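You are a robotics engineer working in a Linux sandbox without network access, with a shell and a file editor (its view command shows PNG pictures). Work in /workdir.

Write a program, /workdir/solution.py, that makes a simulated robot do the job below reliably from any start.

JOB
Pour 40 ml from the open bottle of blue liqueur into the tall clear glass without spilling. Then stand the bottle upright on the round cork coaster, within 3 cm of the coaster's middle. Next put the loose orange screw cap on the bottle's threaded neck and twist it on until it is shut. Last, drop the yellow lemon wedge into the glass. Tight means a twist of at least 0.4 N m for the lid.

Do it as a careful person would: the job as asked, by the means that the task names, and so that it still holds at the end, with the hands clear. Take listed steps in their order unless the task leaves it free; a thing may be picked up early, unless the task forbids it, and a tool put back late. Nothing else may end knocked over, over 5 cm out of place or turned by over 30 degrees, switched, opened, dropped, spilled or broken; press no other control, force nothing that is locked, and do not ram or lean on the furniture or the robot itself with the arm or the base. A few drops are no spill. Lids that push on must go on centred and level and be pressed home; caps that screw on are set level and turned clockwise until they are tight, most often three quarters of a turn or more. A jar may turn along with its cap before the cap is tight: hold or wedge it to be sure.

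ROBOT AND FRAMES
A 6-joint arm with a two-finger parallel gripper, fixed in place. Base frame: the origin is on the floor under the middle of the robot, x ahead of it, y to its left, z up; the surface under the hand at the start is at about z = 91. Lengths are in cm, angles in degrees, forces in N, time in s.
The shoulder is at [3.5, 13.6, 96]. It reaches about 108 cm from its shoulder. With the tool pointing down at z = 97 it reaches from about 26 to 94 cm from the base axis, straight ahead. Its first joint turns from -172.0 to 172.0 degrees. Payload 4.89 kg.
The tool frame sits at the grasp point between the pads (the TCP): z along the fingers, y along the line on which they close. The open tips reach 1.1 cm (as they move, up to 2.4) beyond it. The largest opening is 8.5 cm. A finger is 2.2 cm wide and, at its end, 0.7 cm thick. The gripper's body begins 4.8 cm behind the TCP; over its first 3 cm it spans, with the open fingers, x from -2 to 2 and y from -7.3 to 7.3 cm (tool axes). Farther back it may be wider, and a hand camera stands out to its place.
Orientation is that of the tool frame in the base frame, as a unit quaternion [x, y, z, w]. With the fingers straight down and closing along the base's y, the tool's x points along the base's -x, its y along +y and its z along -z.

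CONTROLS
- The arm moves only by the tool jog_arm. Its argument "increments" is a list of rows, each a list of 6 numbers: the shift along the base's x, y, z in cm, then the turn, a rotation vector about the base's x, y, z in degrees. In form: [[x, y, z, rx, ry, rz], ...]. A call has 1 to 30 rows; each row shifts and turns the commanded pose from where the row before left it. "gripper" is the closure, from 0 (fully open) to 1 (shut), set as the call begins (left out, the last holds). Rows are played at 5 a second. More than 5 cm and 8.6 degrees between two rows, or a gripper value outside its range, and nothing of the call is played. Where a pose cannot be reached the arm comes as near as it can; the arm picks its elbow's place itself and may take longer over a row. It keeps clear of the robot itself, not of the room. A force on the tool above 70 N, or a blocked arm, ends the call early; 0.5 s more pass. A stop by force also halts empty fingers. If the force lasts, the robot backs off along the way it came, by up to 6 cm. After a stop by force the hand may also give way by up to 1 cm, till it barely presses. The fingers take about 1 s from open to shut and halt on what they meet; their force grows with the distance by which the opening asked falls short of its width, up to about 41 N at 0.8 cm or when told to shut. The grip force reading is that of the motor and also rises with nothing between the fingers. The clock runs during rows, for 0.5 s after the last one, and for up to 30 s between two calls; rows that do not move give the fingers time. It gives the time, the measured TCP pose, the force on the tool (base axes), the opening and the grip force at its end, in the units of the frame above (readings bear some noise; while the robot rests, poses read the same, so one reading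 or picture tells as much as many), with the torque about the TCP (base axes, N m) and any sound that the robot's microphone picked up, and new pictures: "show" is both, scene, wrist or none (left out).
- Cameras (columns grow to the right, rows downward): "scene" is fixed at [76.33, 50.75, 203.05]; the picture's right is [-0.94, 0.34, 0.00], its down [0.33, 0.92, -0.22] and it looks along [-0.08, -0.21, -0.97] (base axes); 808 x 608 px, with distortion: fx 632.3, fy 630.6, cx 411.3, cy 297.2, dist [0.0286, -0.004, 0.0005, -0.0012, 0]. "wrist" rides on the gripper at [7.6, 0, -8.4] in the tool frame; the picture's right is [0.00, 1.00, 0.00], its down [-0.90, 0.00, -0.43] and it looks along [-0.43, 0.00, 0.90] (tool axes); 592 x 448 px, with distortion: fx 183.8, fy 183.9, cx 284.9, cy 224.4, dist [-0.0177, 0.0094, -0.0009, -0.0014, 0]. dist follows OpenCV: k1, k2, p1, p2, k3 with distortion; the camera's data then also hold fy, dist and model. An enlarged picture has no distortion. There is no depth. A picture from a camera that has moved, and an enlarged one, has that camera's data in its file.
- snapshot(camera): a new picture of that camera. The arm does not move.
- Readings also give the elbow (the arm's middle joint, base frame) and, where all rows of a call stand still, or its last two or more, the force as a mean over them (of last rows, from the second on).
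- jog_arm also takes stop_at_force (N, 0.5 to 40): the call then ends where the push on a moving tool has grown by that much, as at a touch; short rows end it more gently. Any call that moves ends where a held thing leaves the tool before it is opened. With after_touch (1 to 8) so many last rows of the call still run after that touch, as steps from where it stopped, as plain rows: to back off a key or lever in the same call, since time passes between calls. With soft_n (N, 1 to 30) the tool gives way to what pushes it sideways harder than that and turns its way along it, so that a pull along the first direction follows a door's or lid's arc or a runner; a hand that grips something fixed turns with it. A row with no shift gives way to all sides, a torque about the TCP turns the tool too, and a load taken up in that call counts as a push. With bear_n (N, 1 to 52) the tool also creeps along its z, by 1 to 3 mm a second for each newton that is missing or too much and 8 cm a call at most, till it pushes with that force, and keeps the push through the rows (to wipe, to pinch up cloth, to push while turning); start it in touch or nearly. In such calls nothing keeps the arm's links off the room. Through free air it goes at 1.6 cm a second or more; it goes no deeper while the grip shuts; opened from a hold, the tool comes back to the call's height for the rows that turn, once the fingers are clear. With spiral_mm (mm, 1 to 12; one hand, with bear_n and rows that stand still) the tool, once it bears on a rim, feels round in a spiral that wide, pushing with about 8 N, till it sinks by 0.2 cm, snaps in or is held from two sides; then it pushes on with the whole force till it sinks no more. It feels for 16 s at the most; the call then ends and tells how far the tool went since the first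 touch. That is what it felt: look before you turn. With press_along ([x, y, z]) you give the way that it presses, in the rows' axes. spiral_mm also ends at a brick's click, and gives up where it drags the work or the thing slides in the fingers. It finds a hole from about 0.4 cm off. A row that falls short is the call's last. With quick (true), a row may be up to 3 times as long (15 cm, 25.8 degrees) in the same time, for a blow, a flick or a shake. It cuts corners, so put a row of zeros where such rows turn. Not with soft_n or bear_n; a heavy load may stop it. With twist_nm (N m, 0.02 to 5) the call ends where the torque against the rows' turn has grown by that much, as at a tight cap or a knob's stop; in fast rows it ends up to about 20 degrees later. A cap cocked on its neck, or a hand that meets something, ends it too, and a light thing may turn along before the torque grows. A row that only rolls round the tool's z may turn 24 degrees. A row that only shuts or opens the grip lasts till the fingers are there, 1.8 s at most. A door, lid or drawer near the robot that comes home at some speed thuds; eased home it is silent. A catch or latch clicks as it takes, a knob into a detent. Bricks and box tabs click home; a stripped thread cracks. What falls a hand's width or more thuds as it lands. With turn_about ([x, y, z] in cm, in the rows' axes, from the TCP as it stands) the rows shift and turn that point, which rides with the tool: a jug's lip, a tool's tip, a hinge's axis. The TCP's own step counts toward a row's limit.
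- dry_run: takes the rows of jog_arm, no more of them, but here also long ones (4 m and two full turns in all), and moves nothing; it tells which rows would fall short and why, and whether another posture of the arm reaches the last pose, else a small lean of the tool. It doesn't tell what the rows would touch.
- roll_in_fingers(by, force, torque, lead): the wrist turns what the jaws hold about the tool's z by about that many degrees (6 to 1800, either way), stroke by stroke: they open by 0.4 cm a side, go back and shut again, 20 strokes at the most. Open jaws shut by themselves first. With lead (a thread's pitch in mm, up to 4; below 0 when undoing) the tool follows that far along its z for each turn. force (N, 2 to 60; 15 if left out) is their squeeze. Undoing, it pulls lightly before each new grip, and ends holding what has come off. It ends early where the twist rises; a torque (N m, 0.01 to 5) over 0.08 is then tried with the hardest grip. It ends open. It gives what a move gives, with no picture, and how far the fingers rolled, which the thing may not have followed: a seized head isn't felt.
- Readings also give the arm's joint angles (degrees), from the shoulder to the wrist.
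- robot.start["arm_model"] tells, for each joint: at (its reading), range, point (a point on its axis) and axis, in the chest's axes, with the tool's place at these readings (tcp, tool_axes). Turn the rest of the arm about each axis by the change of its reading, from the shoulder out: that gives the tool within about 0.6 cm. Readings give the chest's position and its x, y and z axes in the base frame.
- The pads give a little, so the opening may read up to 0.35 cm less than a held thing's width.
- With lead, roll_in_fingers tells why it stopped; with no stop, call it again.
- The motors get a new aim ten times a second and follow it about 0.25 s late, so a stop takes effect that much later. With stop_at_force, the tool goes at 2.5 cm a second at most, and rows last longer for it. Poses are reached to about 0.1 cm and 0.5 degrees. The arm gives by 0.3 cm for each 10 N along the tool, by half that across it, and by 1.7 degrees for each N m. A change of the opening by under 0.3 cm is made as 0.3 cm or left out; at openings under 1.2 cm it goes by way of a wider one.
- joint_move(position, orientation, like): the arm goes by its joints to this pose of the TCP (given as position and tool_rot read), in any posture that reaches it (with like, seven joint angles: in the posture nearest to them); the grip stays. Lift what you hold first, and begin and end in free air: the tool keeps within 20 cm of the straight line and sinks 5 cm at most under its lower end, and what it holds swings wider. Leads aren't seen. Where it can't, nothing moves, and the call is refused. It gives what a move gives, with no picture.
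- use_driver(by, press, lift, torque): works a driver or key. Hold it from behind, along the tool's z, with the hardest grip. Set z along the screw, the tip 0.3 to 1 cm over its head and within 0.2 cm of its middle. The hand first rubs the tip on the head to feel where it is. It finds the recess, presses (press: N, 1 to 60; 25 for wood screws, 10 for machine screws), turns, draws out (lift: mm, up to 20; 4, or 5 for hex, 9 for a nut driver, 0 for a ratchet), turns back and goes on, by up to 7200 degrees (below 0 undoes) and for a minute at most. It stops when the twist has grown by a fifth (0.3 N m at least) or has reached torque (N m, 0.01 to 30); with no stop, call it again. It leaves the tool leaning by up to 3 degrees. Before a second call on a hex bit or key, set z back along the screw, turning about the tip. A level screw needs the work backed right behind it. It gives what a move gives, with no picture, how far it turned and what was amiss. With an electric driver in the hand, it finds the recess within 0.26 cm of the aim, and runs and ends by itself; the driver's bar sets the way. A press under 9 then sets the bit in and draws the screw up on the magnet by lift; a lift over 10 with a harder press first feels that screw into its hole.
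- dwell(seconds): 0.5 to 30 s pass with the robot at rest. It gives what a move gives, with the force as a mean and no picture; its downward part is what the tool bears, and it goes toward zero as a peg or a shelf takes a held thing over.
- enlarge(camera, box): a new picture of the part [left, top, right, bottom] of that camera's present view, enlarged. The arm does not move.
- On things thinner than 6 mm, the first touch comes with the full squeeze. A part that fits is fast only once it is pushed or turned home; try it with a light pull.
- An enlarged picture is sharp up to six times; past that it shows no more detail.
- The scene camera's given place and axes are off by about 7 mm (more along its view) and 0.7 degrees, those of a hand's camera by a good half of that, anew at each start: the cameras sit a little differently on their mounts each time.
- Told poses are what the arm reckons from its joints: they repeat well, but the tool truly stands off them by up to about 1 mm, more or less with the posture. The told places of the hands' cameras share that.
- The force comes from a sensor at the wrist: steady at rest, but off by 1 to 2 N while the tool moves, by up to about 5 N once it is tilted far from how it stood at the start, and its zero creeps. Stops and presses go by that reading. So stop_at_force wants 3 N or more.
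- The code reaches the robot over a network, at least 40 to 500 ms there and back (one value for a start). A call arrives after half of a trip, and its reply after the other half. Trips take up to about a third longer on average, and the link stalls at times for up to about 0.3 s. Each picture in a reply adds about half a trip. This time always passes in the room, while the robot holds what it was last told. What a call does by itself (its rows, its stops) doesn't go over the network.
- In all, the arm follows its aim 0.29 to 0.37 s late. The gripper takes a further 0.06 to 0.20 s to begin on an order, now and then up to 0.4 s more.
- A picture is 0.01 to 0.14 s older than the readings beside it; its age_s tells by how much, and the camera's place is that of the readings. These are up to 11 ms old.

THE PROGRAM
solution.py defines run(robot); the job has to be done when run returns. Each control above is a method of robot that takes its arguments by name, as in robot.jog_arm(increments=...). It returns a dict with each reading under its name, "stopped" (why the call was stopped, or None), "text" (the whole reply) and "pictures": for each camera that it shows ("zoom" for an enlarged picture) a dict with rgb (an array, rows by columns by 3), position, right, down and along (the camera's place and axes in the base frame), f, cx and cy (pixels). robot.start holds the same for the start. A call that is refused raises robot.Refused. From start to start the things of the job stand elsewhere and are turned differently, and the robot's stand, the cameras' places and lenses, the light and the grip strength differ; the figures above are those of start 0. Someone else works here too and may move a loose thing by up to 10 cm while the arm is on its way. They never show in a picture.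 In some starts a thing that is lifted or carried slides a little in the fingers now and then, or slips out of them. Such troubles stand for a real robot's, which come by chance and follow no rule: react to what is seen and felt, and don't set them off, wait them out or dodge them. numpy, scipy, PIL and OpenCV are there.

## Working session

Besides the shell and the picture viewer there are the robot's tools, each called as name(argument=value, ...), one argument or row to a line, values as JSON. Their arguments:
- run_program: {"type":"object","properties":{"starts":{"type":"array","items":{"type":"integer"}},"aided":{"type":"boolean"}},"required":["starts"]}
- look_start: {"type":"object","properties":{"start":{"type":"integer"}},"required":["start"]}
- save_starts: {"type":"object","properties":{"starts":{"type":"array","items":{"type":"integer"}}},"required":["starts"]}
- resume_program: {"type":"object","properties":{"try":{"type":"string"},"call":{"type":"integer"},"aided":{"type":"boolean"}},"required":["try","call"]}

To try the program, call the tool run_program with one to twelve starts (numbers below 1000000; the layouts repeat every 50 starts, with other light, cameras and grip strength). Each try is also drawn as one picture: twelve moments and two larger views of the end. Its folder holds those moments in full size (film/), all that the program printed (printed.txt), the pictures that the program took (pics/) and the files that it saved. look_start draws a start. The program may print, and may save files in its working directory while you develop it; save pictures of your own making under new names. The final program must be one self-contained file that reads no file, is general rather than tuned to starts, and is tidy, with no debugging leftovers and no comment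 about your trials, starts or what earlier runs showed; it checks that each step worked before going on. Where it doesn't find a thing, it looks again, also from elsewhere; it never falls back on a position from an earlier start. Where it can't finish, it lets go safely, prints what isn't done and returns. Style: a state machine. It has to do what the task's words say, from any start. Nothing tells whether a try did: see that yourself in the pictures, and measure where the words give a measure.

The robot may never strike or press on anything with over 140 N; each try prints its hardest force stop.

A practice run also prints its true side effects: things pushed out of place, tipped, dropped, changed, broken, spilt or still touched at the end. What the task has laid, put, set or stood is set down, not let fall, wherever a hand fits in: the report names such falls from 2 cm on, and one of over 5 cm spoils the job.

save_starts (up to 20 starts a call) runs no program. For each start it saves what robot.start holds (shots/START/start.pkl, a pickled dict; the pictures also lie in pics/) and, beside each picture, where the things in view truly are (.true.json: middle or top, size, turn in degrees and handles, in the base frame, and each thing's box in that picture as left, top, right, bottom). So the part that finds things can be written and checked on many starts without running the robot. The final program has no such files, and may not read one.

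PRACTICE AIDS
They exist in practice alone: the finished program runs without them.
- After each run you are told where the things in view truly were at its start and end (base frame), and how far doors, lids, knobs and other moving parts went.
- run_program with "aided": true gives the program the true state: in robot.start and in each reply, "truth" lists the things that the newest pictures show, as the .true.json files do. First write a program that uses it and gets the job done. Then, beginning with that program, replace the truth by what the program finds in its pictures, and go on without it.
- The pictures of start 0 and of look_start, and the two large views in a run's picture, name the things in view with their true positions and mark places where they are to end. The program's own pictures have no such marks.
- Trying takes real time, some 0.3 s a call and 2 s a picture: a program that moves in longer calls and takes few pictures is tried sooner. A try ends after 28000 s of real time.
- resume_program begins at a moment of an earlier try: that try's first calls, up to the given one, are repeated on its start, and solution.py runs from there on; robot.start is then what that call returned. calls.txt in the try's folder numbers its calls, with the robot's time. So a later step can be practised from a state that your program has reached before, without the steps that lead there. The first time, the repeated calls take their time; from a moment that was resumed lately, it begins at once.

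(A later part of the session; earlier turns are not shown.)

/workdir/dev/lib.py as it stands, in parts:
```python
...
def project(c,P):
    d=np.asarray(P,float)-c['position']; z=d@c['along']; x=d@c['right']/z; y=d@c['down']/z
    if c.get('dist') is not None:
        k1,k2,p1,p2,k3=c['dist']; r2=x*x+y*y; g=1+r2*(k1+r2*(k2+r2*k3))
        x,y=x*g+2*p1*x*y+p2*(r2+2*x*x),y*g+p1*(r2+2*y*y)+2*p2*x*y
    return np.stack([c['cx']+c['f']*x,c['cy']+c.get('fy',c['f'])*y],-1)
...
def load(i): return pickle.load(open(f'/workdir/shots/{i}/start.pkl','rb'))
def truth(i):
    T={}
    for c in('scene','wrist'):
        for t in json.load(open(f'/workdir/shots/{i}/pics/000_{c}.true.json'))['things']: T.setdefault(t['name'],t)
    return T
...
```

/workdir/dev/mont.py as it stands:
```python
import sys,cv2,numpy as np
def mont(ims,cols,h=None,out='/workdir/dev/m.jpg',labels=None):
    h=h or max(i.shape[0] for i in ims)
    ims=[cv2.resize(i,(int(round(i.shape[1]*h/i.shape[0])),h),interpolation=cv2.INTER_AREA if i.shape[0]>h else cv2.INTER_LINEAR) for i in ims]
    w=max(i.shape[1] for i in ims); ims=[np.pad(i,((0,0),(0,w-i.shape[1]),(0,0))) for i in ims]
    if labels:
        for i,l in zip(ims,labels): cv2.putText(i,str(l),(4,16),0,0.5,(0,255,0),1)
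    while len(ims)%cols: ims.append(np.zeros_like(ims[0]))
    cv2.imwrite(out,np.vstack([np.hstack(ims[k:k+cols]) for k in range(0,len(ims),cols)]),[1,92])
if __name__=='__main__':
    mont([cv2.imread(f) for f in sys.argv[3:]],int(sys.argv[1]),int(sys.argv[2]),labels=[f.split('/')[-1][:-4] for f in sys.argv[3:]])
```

```bash
cd /workdir; d=$(ls -d runs/* | tail -1); echo $d; sed -e 's/stopped in row[^|]*/STOP /' $d/log.txt; python dev/mont.py 3 400 $d/pics/*zoom.png
```

```text
runs/025_start6
palm 77.5 [54.95,35.95,116.9] q6 -96.8 F [-0.4,0.4,0.7] T [-0.04,-0.09,0.02] 8.53 0.1 STOP |blue [54.9,36.0,106.5] -61 0 |coas  -31 0 |lid [54.9,36.0,120.5] -4 0
palm35 rel -47 82.8 [54.92,35.95,116.83] q6 -83.6 F [0.1,0.3,33.5] T [0.0,0.11,0.33] 8.53 0.1   |blue [54.9,35.9,106.5] -64 0 |coas  -32 0 |lid [54.9,35.9,120.5] -17 0
palm44 rel -42 87.4 [54.94,35.91,116.82] q6 -70.0 F [-2.3,-0.6,43.9] T [0.13,0.08,0.44] 8.53 0.0   |blue [54.9,35.8,106.5] -72 0 |coas  -33 0 |lid [54.9,35.9,120.5] -30 0
palm52 rel -38 92.1 [54.89,35.91,116.81] q6 -56.2 F [-0.3,-0.1,51.5] T [0.08,0.15,0.46] 8.53 0.1   |blue [54.8,35.8,106.5] -81 0 |coas  -34 0 |lid [54.8,35.8,120.5] -43 0
t0.35+0.04 rel -38 95.8 [54.96,35.92,116.91] q6 -54.8 F [-1.5,0.2,5.4] T [-0.08,-0.03,0.03] 8.53 0.0 STOP |blue [54.9,35.8,106.5] -83 0 |coas  -34 0 |lid [54.9,35.8,120.5] -45 0
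t0.41+0.02 rel -38 99.4 [55.04,35.92,116.93] q6 -54.6 F [-1.6,-0.3,4.0] T [0.0,-0.09,-0.01] 8.53 0.0 STOP |blue [54.9,35.8,106.5] -84 0 |coas  -35 0 |lid [54.9,35.8,120.5] -46 0
t0.47+-0.01 rel -38 103.0 [55.14,36.06,116.94] q6 -53.4 F [-1.4,-0.9,5.0] T [0.03,-0.03,0.01] 8.53 0.1 STOP |blue [54.9,35.9,106.5] -85 0 |coas  -35 0 |lid [55.0,35.9,120.5] -47 0
t0.53+0.01 rel -38 106.9 [55.21,36.12,116.97] q6 -52.7 F [-1.2,-0.5,6.9] T [-0.05,0.02,0.05] 8.53 0.1 STOP |blue [55.0,35.9,106.5] -86 0 |coas  -35 0 |lid [55.0,35.9,120.5] -48 0
t0.59+0.02 rel -37 110.6 [55.27,36.23,116.99] q6 -51.9 F [-1.4,-0.2,5.6] T [-0.09,-0.01,0.0] 8.53 0.0 STOP |blue [55.0,35.9,106.5] -87 0 |coas  -35 0 |lid [55.1,35.9,120.5] -50 0
t0.65+0.00 rel -38 114.4 [55.34,36.29,116.96] q6 -50.6 F [-1.2,-0.3,6.2] T [-0.09,0.01,0.03] 8.53 0.1 STOP |blue [55.1,35.9,106.5] -89 0 |coas  -36 0 |lid [55.2,36.0,120.5] -51 0
t0.71+0.01 rel -37 118.2 [55.43,36.37,116.99] q6 -48.9 F [-1.9,-0.1,4.0] T [-0.07,-0.13,-0.01] 8.53 0.0 STOP |blue [55.2,36.0,106.5] -90 0 |coas  -36 0 |lid [55.2,36.0,120.5] -53 0
t0.77+-0.01 rel -36 123.2 [55.52,36.39,116.81] q6 -41.9 F [-2.1,-2.1,50.0] T [-0.28,0.13,0.49] 8.53 0.1   |blue [55.2,36.0,106.5] -95 0 |coas  -37 0 |lid [55.2,36.1,120.5] -59 0
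wedge 129.0 [55.05,36.0,117.88] q6 -40.9 F [-0.1,0.1,1.3] T [-0.02,-0.06,0.0] 4.43 0.4 STOP |blue [55.2,36.1,106.5] -97 0 |coas  -37 0 |lid [55.2,36.1,120.5] -59 0
wedge4.4 rel -38 133.8 [55.23,36.22,116.88] q6 -29.2 F [-1.2,-0.7,3.6] T [-0.19,0.17,-0.03] 4.71 13.3 STOP |blue [55.3,36.3,106.5] -108 0 |coas  -39 0 |lid [55.2,36.4,120.5] -70 0
t0.40+0.01 rel -37 137.8 [55.35,36.33,116.9] q6 -28.1 F [-1.6,-1.4,4.5] T [-0.18,0.18,-0.05] 4.71 13.4 STOP |blue [55.4,36.4,106.5] -108 0 |coas  -40 0 |lid [55.4,36.5,120.5] -71 0
t0.46+0.01 rel -37 141.6 [55.48,36.46,116.91] q6 -27.0 F [-1.6,-0.8,5.7] T [-0.25,0.23,-0.05] 4.68 13.3 STOP |blue [55.5,36.5,106.5] -109 0 |coas  -40 0 |lid [55.5,36.6,120.5] -72 0
t0.52+0.00 rel -38 145.4 [55.66,36.53,116.9] q6 -25.7 F [-1.9,-1.3,4.9] T [-0.18,0.17,-0.08] 4.71 13.4 STOP |blue [55.6,36.6,106.5] -111 0 |coas  -40 0 |lid [55.6,36.6,120.5] -73 0
t0.58+0.01 rel -37 149.9 [55.88,36.61,116.82] q6 -18.9 F [-3.1,-1.1,50.9] T [-0.31,0.54,0.14] 4.71 13.7  ['stops so far: 3,the hardest at 70 N'] |blue [55.8,36.7,106.4] -117 0 |coas  -42 0 |lid [55.8,36.7,120.4] -80 0
wedge 155.8 [55.07,36.02,117.04] q6 -18.7 F [-0.1,0.4,-7.9] T [-0.1,-0.01,0.01] 4.68 26.2 STOP |blue [55.3,36.2,106.5] -117 1 |coas  -42 0 |lid [55.0,36.1,120.6] -80 1
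wedge3.9 rel -37 160.7 [55.23,35.92,116.9] q6 -4.3 F [0.2,-1.7,39.7] T [-0.27,0.49,0.1] 4.68 27.1  ['stops so far: 3,the hardest at 70 N'] |blue [55.4,36.0,106.4] -131 1 |coas  -44 0 |lid [55.2,36.0,120.5] -94 1
t0.40+0.02 rel -37 166.0 [55.25,35.93,116.89] q6 3.2 F [-0.9,-1.9,40.9] T [-0.27,0.64,0.17] 4.68 26.8  ['stops so far: 3,the hardest at 70 N'] |blue [55.4,36.0,106.4] -138 1 |coas  -46 0 |lid [55.2,36.0,120.5] -101 1
```

View /workdir/dev/m.jpg

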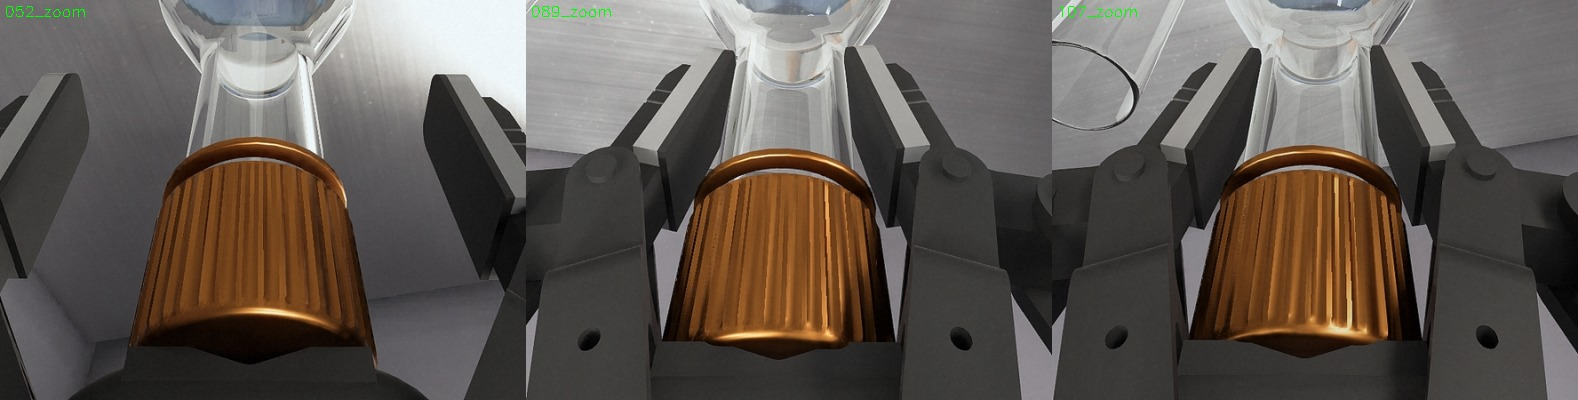

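save_starts(
  starts=[50,51,52,53,54,55,56,57,58,59,60,61,62,63,64,65,66,67,68,69],
)

```text
shots/50: start.pkl, pics/000_scene.true.json, pics/000_wrist.true.json
shots/51: start.pkl, pics/000_scene.true.json, pics/000_wrist.true.json
shots/52: start.pkl, pics/000_scene.true.json, pics/000_wrist.true.json
shots/53: start.pkl, pics/000_scene.true.json, pics/000_wrist.true.json
shots/54: start.pkl, pics/000_scene.true.json, pics/000_wrist.true.json
shots/55: start.pkl, pics/000_scene.true.json, pics/000_wrist.true.json
shots/56: start.pkl, pics/000_scene.true.json, pics/000_wrist.true.json
shots/57: start.pkl, pics/000_scene.true.json, pics/000_wrist.true.json
shots/58: start.pkl, pics/000_scene.true.json, pics/000_wrist.true.json
shots/59: start.pkl, pics/000_scene.true.json, pics/000_wrist.true.json
shots/60: start.pkl, pics/000_scene.true.json, pics/000_wrist.true.json
shots/61: start.pkl, pics/000_scene.true.json, pics/000_wrist.true.json
shots/62: start.pkl, pics/000_scene.true.json, pics/000_wrist.true.json
shots/63: start.pkl, pics/000_scene.true.json, pics/000_wrist.true.json
shots/64: start.pkl, pics/000_scene.true.json, pics/000_wrist.true.json
shots/65: start.pkl, pics/000_scene.true.json, pics/000_wrist.true.json
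shots/66: start.pkl, pics/000_scene.true.json, pics/000_wrist.true.json
shots/67: start.pkl, pics/000_scene.true.json, pics/000_wrist.true.json
shots/68: start.pkl, pics/000_scene.true.json, pics/000_wrist.true.json
shots/69: start.pkl, pics/000_scene.true.json, pics/000_wrist.true.json
```

save_starts(
  starts=[70,71,72,73,74,75,76,77,78,79,80,81,82,83,84,85,86,87,88,89],
)

```text
shots/70: start.pkl, pics/000_scene.true.json, pics/000_wrist.true.json
shots/71: start.pkl, pics/000_scene.true.json, pics/000_wrist.true.json
shots/72: start.pkl, pics/000_scene.true.json, pics/000_wrist.true.json
shots/73: start.pkl, pics/000_scene.true.json, pics/000_wrist.true.json
shots/74: start.pkl, pics/000_scene.true.json, pics/000_wrist.true.json
shots/75: start.pkl, pics/000_scene.true.json, pics/000_wrist.true.json
shots/76: start.pkl, pics/000_scene.true.json, pics/000_wrist.true.json
shots/77: start.pkl, pics/000_scene.true.json, pics/000_wrist.true.json
shots/78: start.pkl, pics/000_scene.true.json, pics/000_wrist.true.json
shots/79: start.pkl, pics/000_scene.true.json, pics/000_wrist.true.json
shots/80: start.pkl, pics/000_scene.true.json, pics/000_wrist.true.json
shots/81: start.pkl, pics/000_scene.true.json, pics/000_wrist.true.json
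shots/82: start.pkl, pics/000_scene.true.json, pics/000_wrist.true.json
shots/83: start.pkl, pics/000_scene.true.json, pics/000_wrist.true.json
shots/84: start.pkl, pics/000_scene.true.json, pics/000_wrist.true.json
shots/85: start.pkl, pics/000_scene.true.json, pics/000_wrist.true.json
shots/86: start.pkl, pics/000_scene.true.json, pics/000_wrist.true.json
shots/87: start.pkl, pics/000_scene.true.json, pics/000_wrist.true.json
shots/88: start.pkl, pics/000_scene.true.json, pics/000_wrist.true.json
shots/89: start.pkl, pics/000_scene.true.json, pics/000_wrist.true.json
```

save_starts(
  starts=[90,91,92,93,94,95,96,97,98,99],
)

```text
shots/90: start.pkl, pics/000_scene.true.json, pics/000_wrist.true.json
shots/91: start.pkl, pics/000_scene.true.json, pics/000_wrist.true.json
shots/92: start.pkl, pics/000_scene.true.json, pics/000_wrist.true.json
shots/93: start.pkl, pics/000_scene.true.json, pics/000_wrist.true.json
shots/94: start.pkl, pics/000_scene.true.json, pics/000_wrist.true.json
shots/95: start.pkl, pics/000_scene.true.json, pics/000_wrist.true.json
shots/96: start.pkl, pics/000_scene.true.json, pics/000_wrist.true.json
shots/97: start.pkl, pics/000_scene.true.json, pics/000_wrist.true.json
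shots/98: start.pkl, pics/000_scene.true.json, pics/000_wrist.true.json
shots/99: start.pkl, pics/000_scene.true.json, pics/000_wrist.true.json
```

```bash
cd /workdir; cat > dev/t3.py <<'E'
import sys; sys.path.insert(0,'/workdir/dev')
from lib import *; from mont import mont
same=[]
for i in range(50):
    a,b=truth(i),truth(i+50)
    d=max(np.abs(np.array(a[k]['centre'])-b[k]['centre']).max() for k in a if k in b)
    same.append((round(d,1),round(np.linalg.norm(np.array(load(i)['pictures']['scene']['position'])-load(i+50)['pictures']['scene']['position']))))
print([(float(a),b) for a,b in same])
ims=[]
for i in range(100):
    c=load(i)['pictures']['scene']; t=truth(i)['blue curacao bottle']
    u,v=project(c,np.array(t['centre'])+[0,0,5]).astype(int); im=np.pad(c['rgb'],((80,80),(80,80),(0,0)))
    ims.append(im[v+25:v+135,u+25:u+135,::-1].copy())
mont(ims,13,150,labels=range(100))
E
python dev/t3.py
```

```text
[(0.0, 30), (0.0, 28), (0.0, 22), (0.0, 37), (0.0, 6), (0.0, 18), (0.0, 11), (0.0, 3), (0.0, 7), (0.0, 14), (0.0, 8), (0.0, 11), (0.0, 19), (0.0, 4), (0.1, 11), (0.0, 39), (0.0, 29), (0.0, 23), (0.0, 39), (0.1, 23), (0.0, 29), (0.0, 57), (0.0, 22), (0.0, 11), (0.0, 19), (0.0, 31), (0.0, 35), (0.0, 14), (0.0, 6), (0.0, 42), (0.0, 43), (0.0, 6), (0.0, 43), (0.0, 5), (0.0, 2), (0.0, 16), (0.0, 40), (0.0, 3), (0.0, 9), (0.0, 34), (0.0, 44), (0.0, 10), (0.1, 49), (0.0, 54), (0.0, 44), (0.0, 34), (0.1, 32), (0.0, 48), (0.0, 34), (0.0, 7)]
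```

View /workdir/dev/m.jpg

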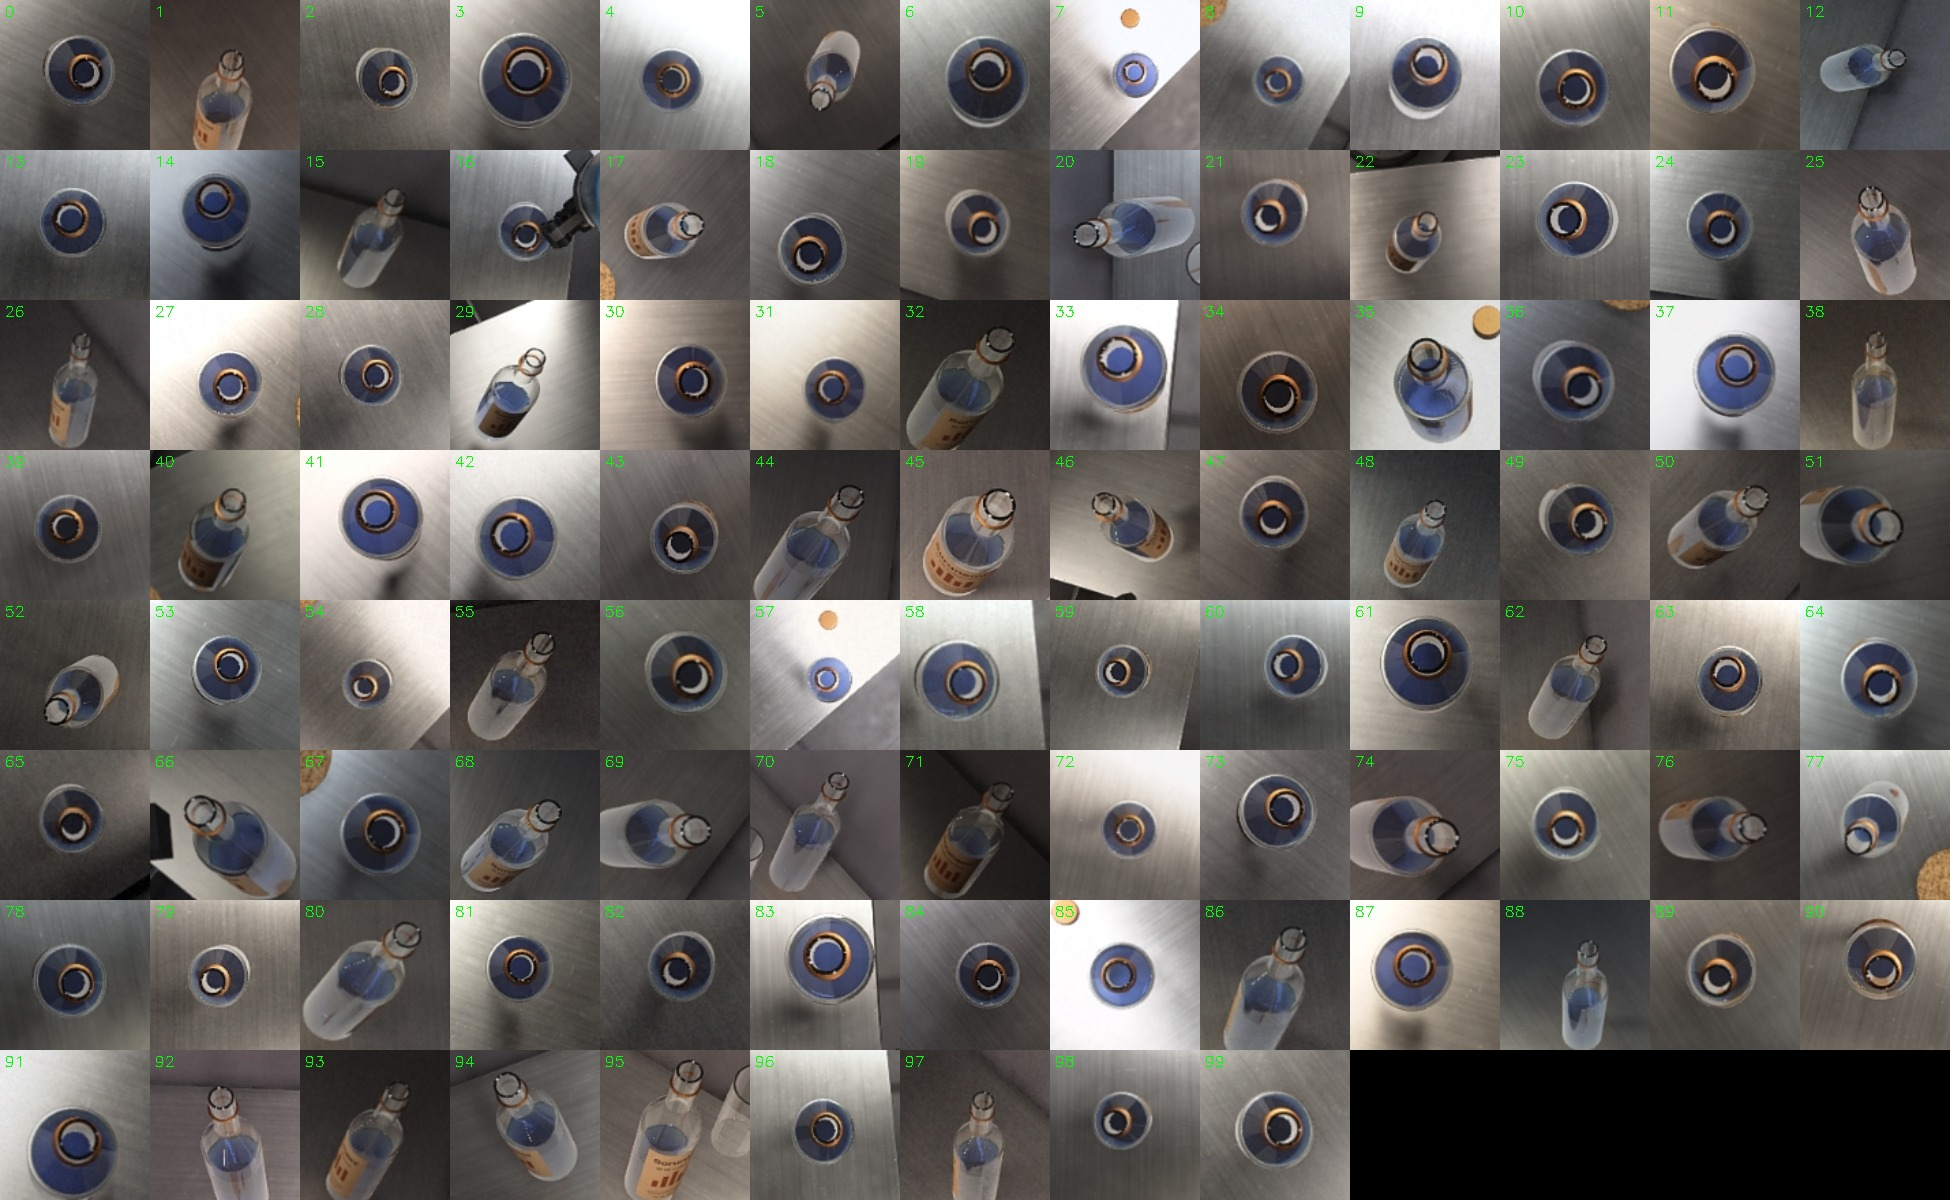

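```bash
cd /workdir; cat > dev/vis.py <<'E'
import numpy as np, cv2
from scipy.spatial.transform import Rotation
UP=np.array([0,0,1.])
TOP=91.0
class View:
    def __init__(self, picture, mount=np.zeros(6)):
        self.rgb = picture["rgb"]
        self.told = np.array(picture["position"], float), np.column_stack([picture[k] for k in ("right", "down", "along")])
        self.focal = np.array([picture["f"], picture.get("fy") or picture["f"]])
        self.middle = np.array([picture["cx"], picture["cy"]])
        dist = picture.get("dist")
        self.dist = np.zeros(5) if dist is None else np.array(dist, float)
        self.remount(mount)
    def remount(self, mount):
        place, axes = self.told
        self.place = place + axes @ mount[:3]
        self.axes = axes @ Rotation.from_rotvec(mount[3:], degrees=True).as_matrix()
        return self
    def pixels(self, points):
        local = (np.asarray(points, float) - self.place) @ self.axes
        x, y = np.moveaxis(local[..., :2] / np.maximum(local[..., 2:], 1e-3), -1, 0).clip(-3, 3)
        k1, k2, p1, p2, k3 = self.dist
        r2 = x * x + y * y
        gain = 1 + r2 * (k1 + r2 * (k2 + r2 * k3))
        bent = np.stack([x * gain + 2 * p1 * x * y + p2 * (r2 + 2 * x * x), y * gain + 2 * p2 * x * y + p1 * (r2 + 2 * y * y)], -1)
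        return self.middle + self.focal * bent
    def colours(self, points):
        uv = self.pixels(points).astype(np.float32)
        return cv2.remap(self.rgb.astype(np.float32), uv[..., 0], uv[..., 1], cv2.INTER_LINEAR, borderMode=cv2.BORDER_REPLICATE)
    def shows(self, points, margin=0):
        uv = self.pixels(points)
        return ((uv >= margin) & (uv <= np.array(self.rgb.shape[1::-1]) - 1 - margin)).all(-1)
def level_grid(centre, half, step, z):
    span = np.arange(-half, half + step / 2, step)
    x, y = np.meshgrid(centre[0] + span, centre[1] + span)
    return np.dstack([x, y, np.full_like(x, z)])
def blur(im, sigma): return cv2.GaussianBlur(im, (0, 0), sigma)
def tints(rgb):
    r, g, b = np.moveaxis(rgb, -1, 0); total = r + g + b + 40
    warm, leaf = (r - b) / total, (g - r) / total
    return warm - np.median(warm), leaf - np.median(leaf)
def light(rgb): return np.log(rgb.mean(-1) + 15)
def around(im, radius, n=24):
    "the picture's values on a circle round each pixel"
    out=[]
    for a in np.arange(n) * 2 * np.pi / n:
        M = np.float32([[1, 0, radius * np.cos(a)], [0, 1, radius * np.sin(a)]])
        out.append(cv2.warpAffine(im, M, im.shape[::-1], flags=cv2.INTER_LINEAR | cv2.WARP_INVERSE_MAP, borderMode=cv2.BORDER_REPLICATE))
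    return np.array(out)
E
cat > dev/t4.py <<'E'
import sys; sys.path.insert(0,'/workdir/dev')
from lib import load,truth; from vis import *; from mont import mont
np.set_printoptions(precision=2,suppress=True,linewidth=200)
ims=[]
for i in range(0,100):
    v=View(load(i)['pictures']['scene']); T=truth(i)
    g=level_grid((62,22),68,0.2,92.5); rgb=v.colours(g); ok=v.shows(g)
    warm,leaf=tints(rgb); y=blur(warm+leaf*0.5,1)
    n,lab,st,cen=cv2.connectedComponentsWithStats(((y>0.05)&ok).astype(np.uint8))
    s=''
    for k in range(1,n):
        a=st[k,4]*.04
        if a<2.5: continue
        m=lab==k; peak=np.percentile(y[m],80); m&=y>peak/2; P=g[m][:,:2]; c=P.mean(0); w=4*np.sqrt(np.linalg.eigvalsh(np.cov(P.T)))
        name=[n for n,t in T.items() if np.linalg.norm(np.array(t['centre'][:2])-c)<3]
        s+='\n   %-8s %s size %s peak %.2f hue %.2f'%((name+[''])[0][:7],c,w,peak,np.median(leaf[m]/(warm[m]+1e-6)))
    print(i,s)
E
python dev/t4.py > dev/t4.txt; grep lemon dev/t4.txt | awk '{print}' | sed 's/.*size//' | tr -d '[]' | awk '{print $1,$2,$4,$6}' | sort -k4 -n | awk 'NR<6||NR%10==0||NR>94'; echo; grep coast dev/t4.txt | sed 's/.*size//' | tr -d '[]' | awk '{print $1,$2,$4,$6}' | sort -k1 -n | awk 'NR<4||NR%20==0||NR>96'; grep -v -e lemon -e coast dev/t4.txt | head -70
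```

```text
2.1 4.56 0.24 -0.26
1.72 4.16 0.25 -0.22
1.99 4.43 0.27 -0.22
1.73 4.12 0.26 -0.21
1.78 4.13 0.29 -0.21
1.92 4.26 0.26 -0.20
1.83 4.06 0.19 -0.19
2.06 4.38 0.32 -0.19
1.83 4.19 0.32 -0.18
2.01 4.14 0.25 -0.18
1.91 4.27 0.34 -0.17
2.13 4.4 0.26 -0.17
1.99 4.46 0.27 -0.16
1.93 4.19 0.31 -0.14
2.09 4.35 0.25 -0.12
2.14 4.38 0.25 -0.12
2.23 4.42 0.24 -0.11

9.34 9.54 0.13 -0.44
9.36 9.5 0.13 -0.47
9.41 9.56 0.13 -0.44
9.55 9.69 0.14 -0.48
9.68 9.74 0.14 -0.45
9.81 9.96 0.14 -0.45
9.95 9.98 0.14 -0.44
10.26 10.32 0.15 -0.43
10.33 10.37 0.15 -0.41
0 
            [100.87  10.14] size [2.13 4.36] peak 0.18 hue 0.45
            [67.37 10.81] size [3.38 3.84] peak 0.17 hue -0.41
   blue cu  [70.64 54.31] size [4.   5.41] peak 0.11 hue -0.59
1 
            [83.09 -3.83] size [2.11 4.42] peak 0.17 hue 0.48
            [61.03  9.2 ] size [3.1  3.13] peak 0.19 hue -0.53
   blue cu  [51.88 44.  ] size [3.96 6.9 ] peak 0.11 hue -0.52
            [53.94 53.66] size [2.16 4.85] peak 0.09 hue -0.59
2 
            [ 65.32 -18.06] size [2.33 4.37] peak 0.19 hue 0.41
   lid      [44.43  5.84] size [3.38 4.18] peak 0.22 hue -0.51
            [61.44 58.61] size [1.73 4.41] peak 0.12 hue -0.54
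3 
            [92.5   0.63] size [2.39 4.38] peak 0.18 hue 0.44
            [64.42 14.78] size [3.44 3.95] peak 0.23 hue -0.51
   blue cu  [50.69 45.78] size [4.01 6.38] peak 0.12 hue -0.60
4 
            [96.29 13.99] size [2.08 4.31] peak 0.19 hue 0.46
            [63.91 15.8 ] size [3.18 3.48] peak 0.21 hue -0.47
   blue cu  [47.17 31.47] size [5.1 5.8] peak 0.11 hue -0.57
5 
            [60.28 19.03] size [3.4  3.94] peak 0.20 hue -0.46
            [70.62 22.4 ] size [2.16 4.19] peak 0.17 hue 0.44
6 
            [59.74 11.56] size [3.33 4.09] peak 0.23 hue -0.51
            [95.46 13.59] size [2.4  4.48] peak 0.19 hue 0.43
   blue cu  [37.19 49.  ] size [4.22 6.64] peak 0.11 hue -0.61
7 
            [97.73  0.8 ] size [2.19 4.38] peak 0.17 hue 0.46
            [68.2 16.9] size [3.18 3.22] peak 0.17 hue -0.46
8 
            [89.21 -3.63] size [2.12 4.24] peak 0.18 hue 0.43
            [60.29 11.39] size [3.07 3.34] peak 0.20 hue -0.46
   blue cu  [39.98 25.47] size [3.77 6.2 ] peak 0.09 hue -0.59
9 
            [98.59  0.31] size [2.47 4.41] peak 0.20 hue 0.36
            [71.26 14.5 ] size [3.26 4.01] peak 0.24 hue -0.51
   blue cu  [38.27 42.  ] size [1.93 4.88] peak 0.11 hue -0.54
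10 
            [97.09 14.62] size [2.25 4.43] peak 0.19 hue 0.44
            [64.04 16.03] size [3.36 3.67] peak 0.22 hue -0.50
   blue cu  [41.18 41.71] size [5.25 5.8 ] peak 0.12 hue -0.58
11 
            [89.6  3.2] size [2.28 4.44] peak 0.17 hue 0.47
            [61.84 17.45] size [3.23 3.66] peak 0.16 hue -0.40
   blue cu  [58.69 48.25] size [3.88 6.08] peak 0.11 hue -0.60
12 
            [96.13  7.3 ] size [1.98 4.21] peak 0.19 hue 0.47
            [66.2  11.77] size [3.38 3.46] peak 0.10 hue -0.29
            [76.18 70.15] size [1.96 4.82] peak 0.07 hue -0.52
13 
            [ 7.96 -7.71] size [1.84 4.53] peak 0.05 hue -0.29
            [17.2  -4.42] size [2.43 6.17] peak 0.05 hue -0.28
            [92.52  1.65] size [2.35 4.39] peak 0.20 hue 0.36
            [64.89 15.4 ] size [3.39 3.95] peak 0.24 hue -0.51
   blue cu  [34.42 42.55] size [4.22 6.09] peak 0.12 hue -0.57
14 
            [92.44 13.1 ] size [2.07 4.11] peak 0.19 hue 0.41
            [65.55 20.04] size [3.36 3.82] peak 0.22 hue -0.45
15 
            [67.75 11.06] size [3.14 3.43] peak 0.16 hue -0.43
            [78.06 14.44] size [1.93 4.03] peak 0.17 hue 0.51
            [22.43 69.2 ] size [1.55 4.33] peak 0.10 hue -0.59
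16 
            [81.34 -1.2 ] size [2.11 4.28] peak 0.19 hue 0.39
            [59.99 11.79] size [3.32 3.6 ] peak 0.23 hue -0.50
   blue cu  [28.28 34.35] size [4.41 6.09] peak 0.10 hue -0.58
17 
            [95.85  3.92] size [2.14 4.26] peak 0.18 hue 0.42
```

```bash
cd /workdir; cat > dev/t5.py <<'E'
import sys; sys.path.insert(0,'/workdir/dev')
from lib import load,truth; from vis import *; from mont import mont
ims=[]
for i in range(100):
    v=View(load(i)['pictures']['scene']); T=truth(i)
    g=level_grid(T['tall glass']['centre'],9,0.12,106); ims.append(v.colours(g)[:,:,::-1].astype(np.uint8))
mont(ims,13,150,labels=range(100))
E
python dev/t5.py
```

```text
(no output)
```

View /workdir/dev/m.jpg

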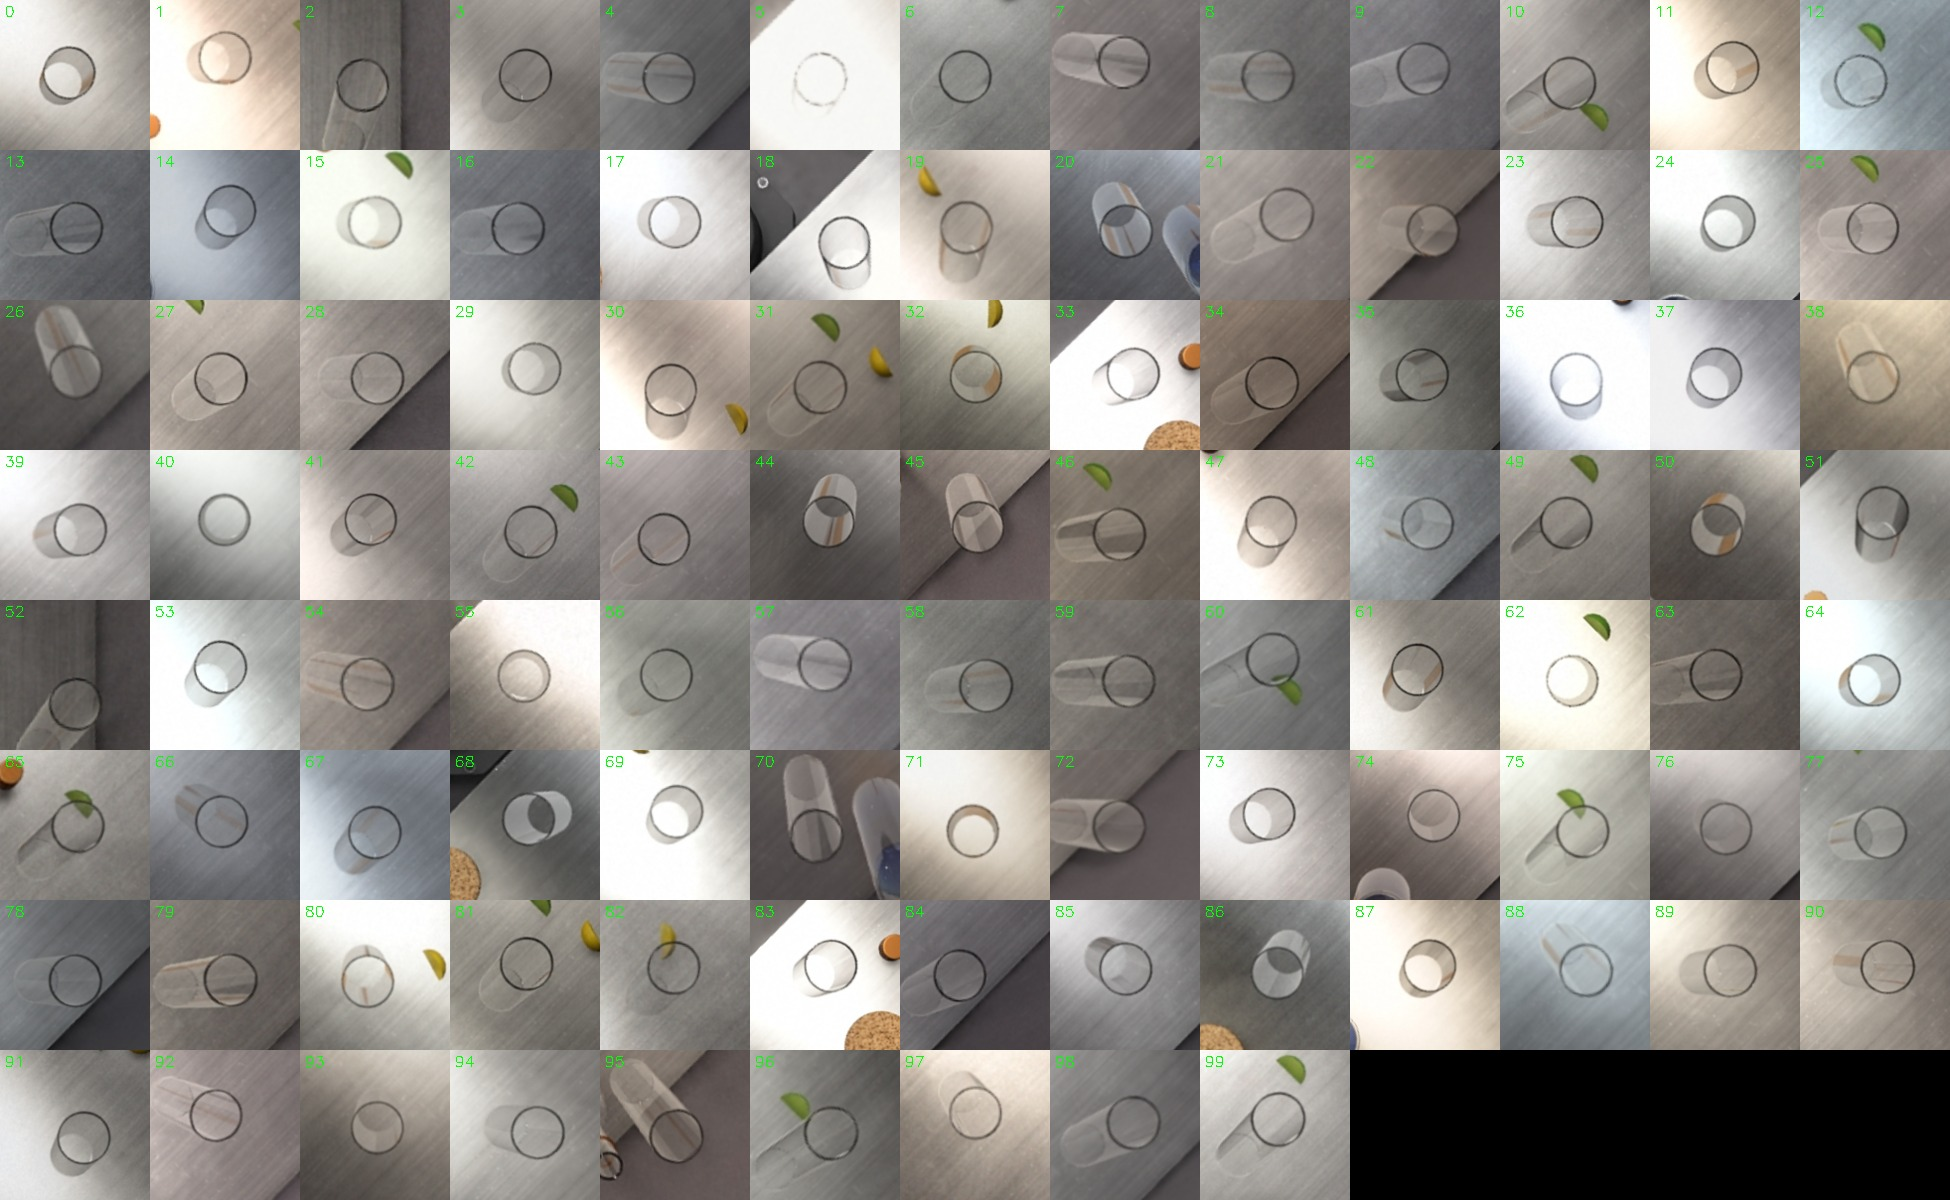

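```bash
cd /workdir; cat >> dev/vis.py <<'E'
def shifted(image, dx, dy):
    move = np.float32([[1, 0, dx], [0, 1, dy]])
    return cv2.warpAffine(image, move, image.shape[::-1], flags=cv2.INTER_LINEAR | cv2.WARP_INVERSE_MAP, borderMode=cv2.BORDER_REPLICATE)
def ring_score(image, radius, width, full, count=28):
    """How much of a circle round each pixel is a thin ridge at least `full` high (0 to 1)."""
    score = np.zeros_like(image)
    for a in np.arange(count) * 2 * np.pi / count:
        c, s = np.cos(a), np.sin(a)
        ridge = image - np.maximum(shifted(image, width * c, width * s), shifted(image, -width * c, -width * s))
        score += shifted(np.clip(ridge / full, 0, 1), radius * c, radius * s)
    return score / count
def glass_map(view, centre, half, step=0.14):
    grid = level_grid(centre, half, step, TOP + 15)
    dark = -blur(light(view.colours(grid)), 0.7)
    return grid, ring_score(dark, 3.05 / step, 0.45 / step, 0.06) * view.shows(grid)
def bottle_map(view, centre, half, step=0.16):
    grid = level_grid(centre, half, step, TOP + 29.8)
    mouth = ring_score(-light(view.colours(grid)), 1.27 / step, 0.4 / step, 0.1, 16)
    warm = tints(view.colours(grid - 2.5 * UP))[0]
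    collar = ring_score(blur(warm,0.7), 1.6 / step, 0.7 / step, 0.05, 16)
    warm = tints(view.colours(grid - 16 * UP))[0]
    blue = blur(np.clip((cv2.blur(warm,(int(20/step),)*2) - warm) / 0.05, 0, 1), 1.5 / step)
    return grid, mouth* view.shows(grid), collar, blue
E
cat > dev/t6.py <<'E'
import sys,time; sys.path.insert(0,'/workdir/dev')
from lib import load,truth; from vis import *; from mont import mont
np.set_printoptions(precision=2,suppress=True,linewidth=200)
G=[];B=[]
t0=time.time()
for i in range(100):
    v=View(load(i)['pictures']['scene']); T=truth(i)
    g,s=glass_map(v,(62,25),60); d=np.linalg.norm(g[...,:2]-T['tall glass']['centre'][:2],axis=-1)
    G.append((i,s[d<4.5].max(),s[d>=4.5].max()))
    g,m,c,b=bottle_map(v,(62,25),60); d=np.linalg.norm(g[...,:2]-T['blue curacao bottle']['centre'][:2],axis=-1)
    s=np.cbrt(m*c*b); k=np.argmax(s*(d<4.5)); j=np.argmax(s*(d>=4.5))
    B.append((i,s.flat[k],s.flat[j],m.flat[k],c.flat[k],b.flat[k],d.flat[k],m.flat[j],c.flat[j],b.flat[j],d.flat[j]))
G=np.array(G);B=np.array(B); print(time.time()-t0)
print(G[np.argsort(G[:,1]-G[:,2])][:8],G[:,2].max()); print(B[np.argsort(B[:,1]-B[:,2])][:12]); print(B.min(0),B.max(0))
E
python dev/t6.py
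```

```text
53.84931206703186
[[22.    0.77  0.91]
 [ 5.    0.88  0.92]
 [57.    0.81  0.81]
 [82.    0.99  0.99]
 [42.    0.99  0.98]
 [84.    0.99  0.97]
 [89.    1.    0.97]
 [31.    0.97  0.93]] 0.9887757301330566
[[72.    0.6   0.36  0.49  0.85  0.51  0.52  0.21  0.43  0.5  41.84]
 [49.    0.65  0.34  0.68  0.79  0.5   0.84  0.18  0.24  0.88 57.71]
 [65.    0.65  0.33  0.74  0.74  0.51  0.63  0.23  0.27  0.57 52.01]
 [89.    0.63  0.3   0.81  0.7   0.45  0.75  0.17  0.26  0.62 28.67]
 [59.    0.64  0.3   0.84  0.64  0.5   1.01  0.36  0.16  0.47 31.97]
 [83.    0.79  0.42  0.8   0.98  0.63  1.3   0.33  0.35  0.66 25.62]
 [82.    0.66  0.29  0.8   0.67  0.53  0.72  0.34  0.07  0.97 88.02]
 [ 4.    0.63  0.26  0.5   0.95  0.52  0.52  0.39  0.05  0.86 47.06]
 [33.    0.81  0.43  0.83  0.97  0.65  1.01  0.32  0.38  0.65 25.02]
 [54.    0.65  0.26  0.72  0.88  0.43  1.86  0.21  0.09  0.96 49.01]
 [88.    0.7   0.31  0.6   0.67  0.85  1.62  0.18  0.19  0.85 66.47]
 [93.    0.67  0.27  0.65  0.58  0.82  0.65  0.18  0.38  0.3  74.04]]
[0.   0.6  0.2  0.49 0.58 0.43 0.12 0.17 0.05 0.11 4.52] [99.    0.88  0.43  0.95  1.    0.88  2.71  0.52  0.43  0.99 88.02]
```

```bash
cd /workdir; cat > dev/t6.py <<'E'
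import sys,time; sys.path.insert(0,'/workdir/dev')
from lib import load,truth; from vis import *; from mont import mont
np.set_printoptions(precision=2,suppress=True,linewidth=200)
ims=[];L=[]
for i in range(100):
    v=View(load(i)['pictures']['scene']); T=truth(i)
    g,s=glass_map(v,(62,25),60); d=np.linalg.norm(g[...,:2]-T['tall glass']['centre'][:2],axis=-1)
    j=np.argmax(s*(d>=4.5))
    if s.flat[j]>0.55:
        p=g.reshape(-1,3)[j]; ims.append(v.colours(level_grid(p,9,0.12,106))[:,:,::-1].astype(np.uint8)); L.append('%d %.2f %d,%d'%(i,s.flat[j],p[0],p[1]))
mont(ims,12,150,labels=L)
E
python dev/t6.py
```

```text
(no output)
```

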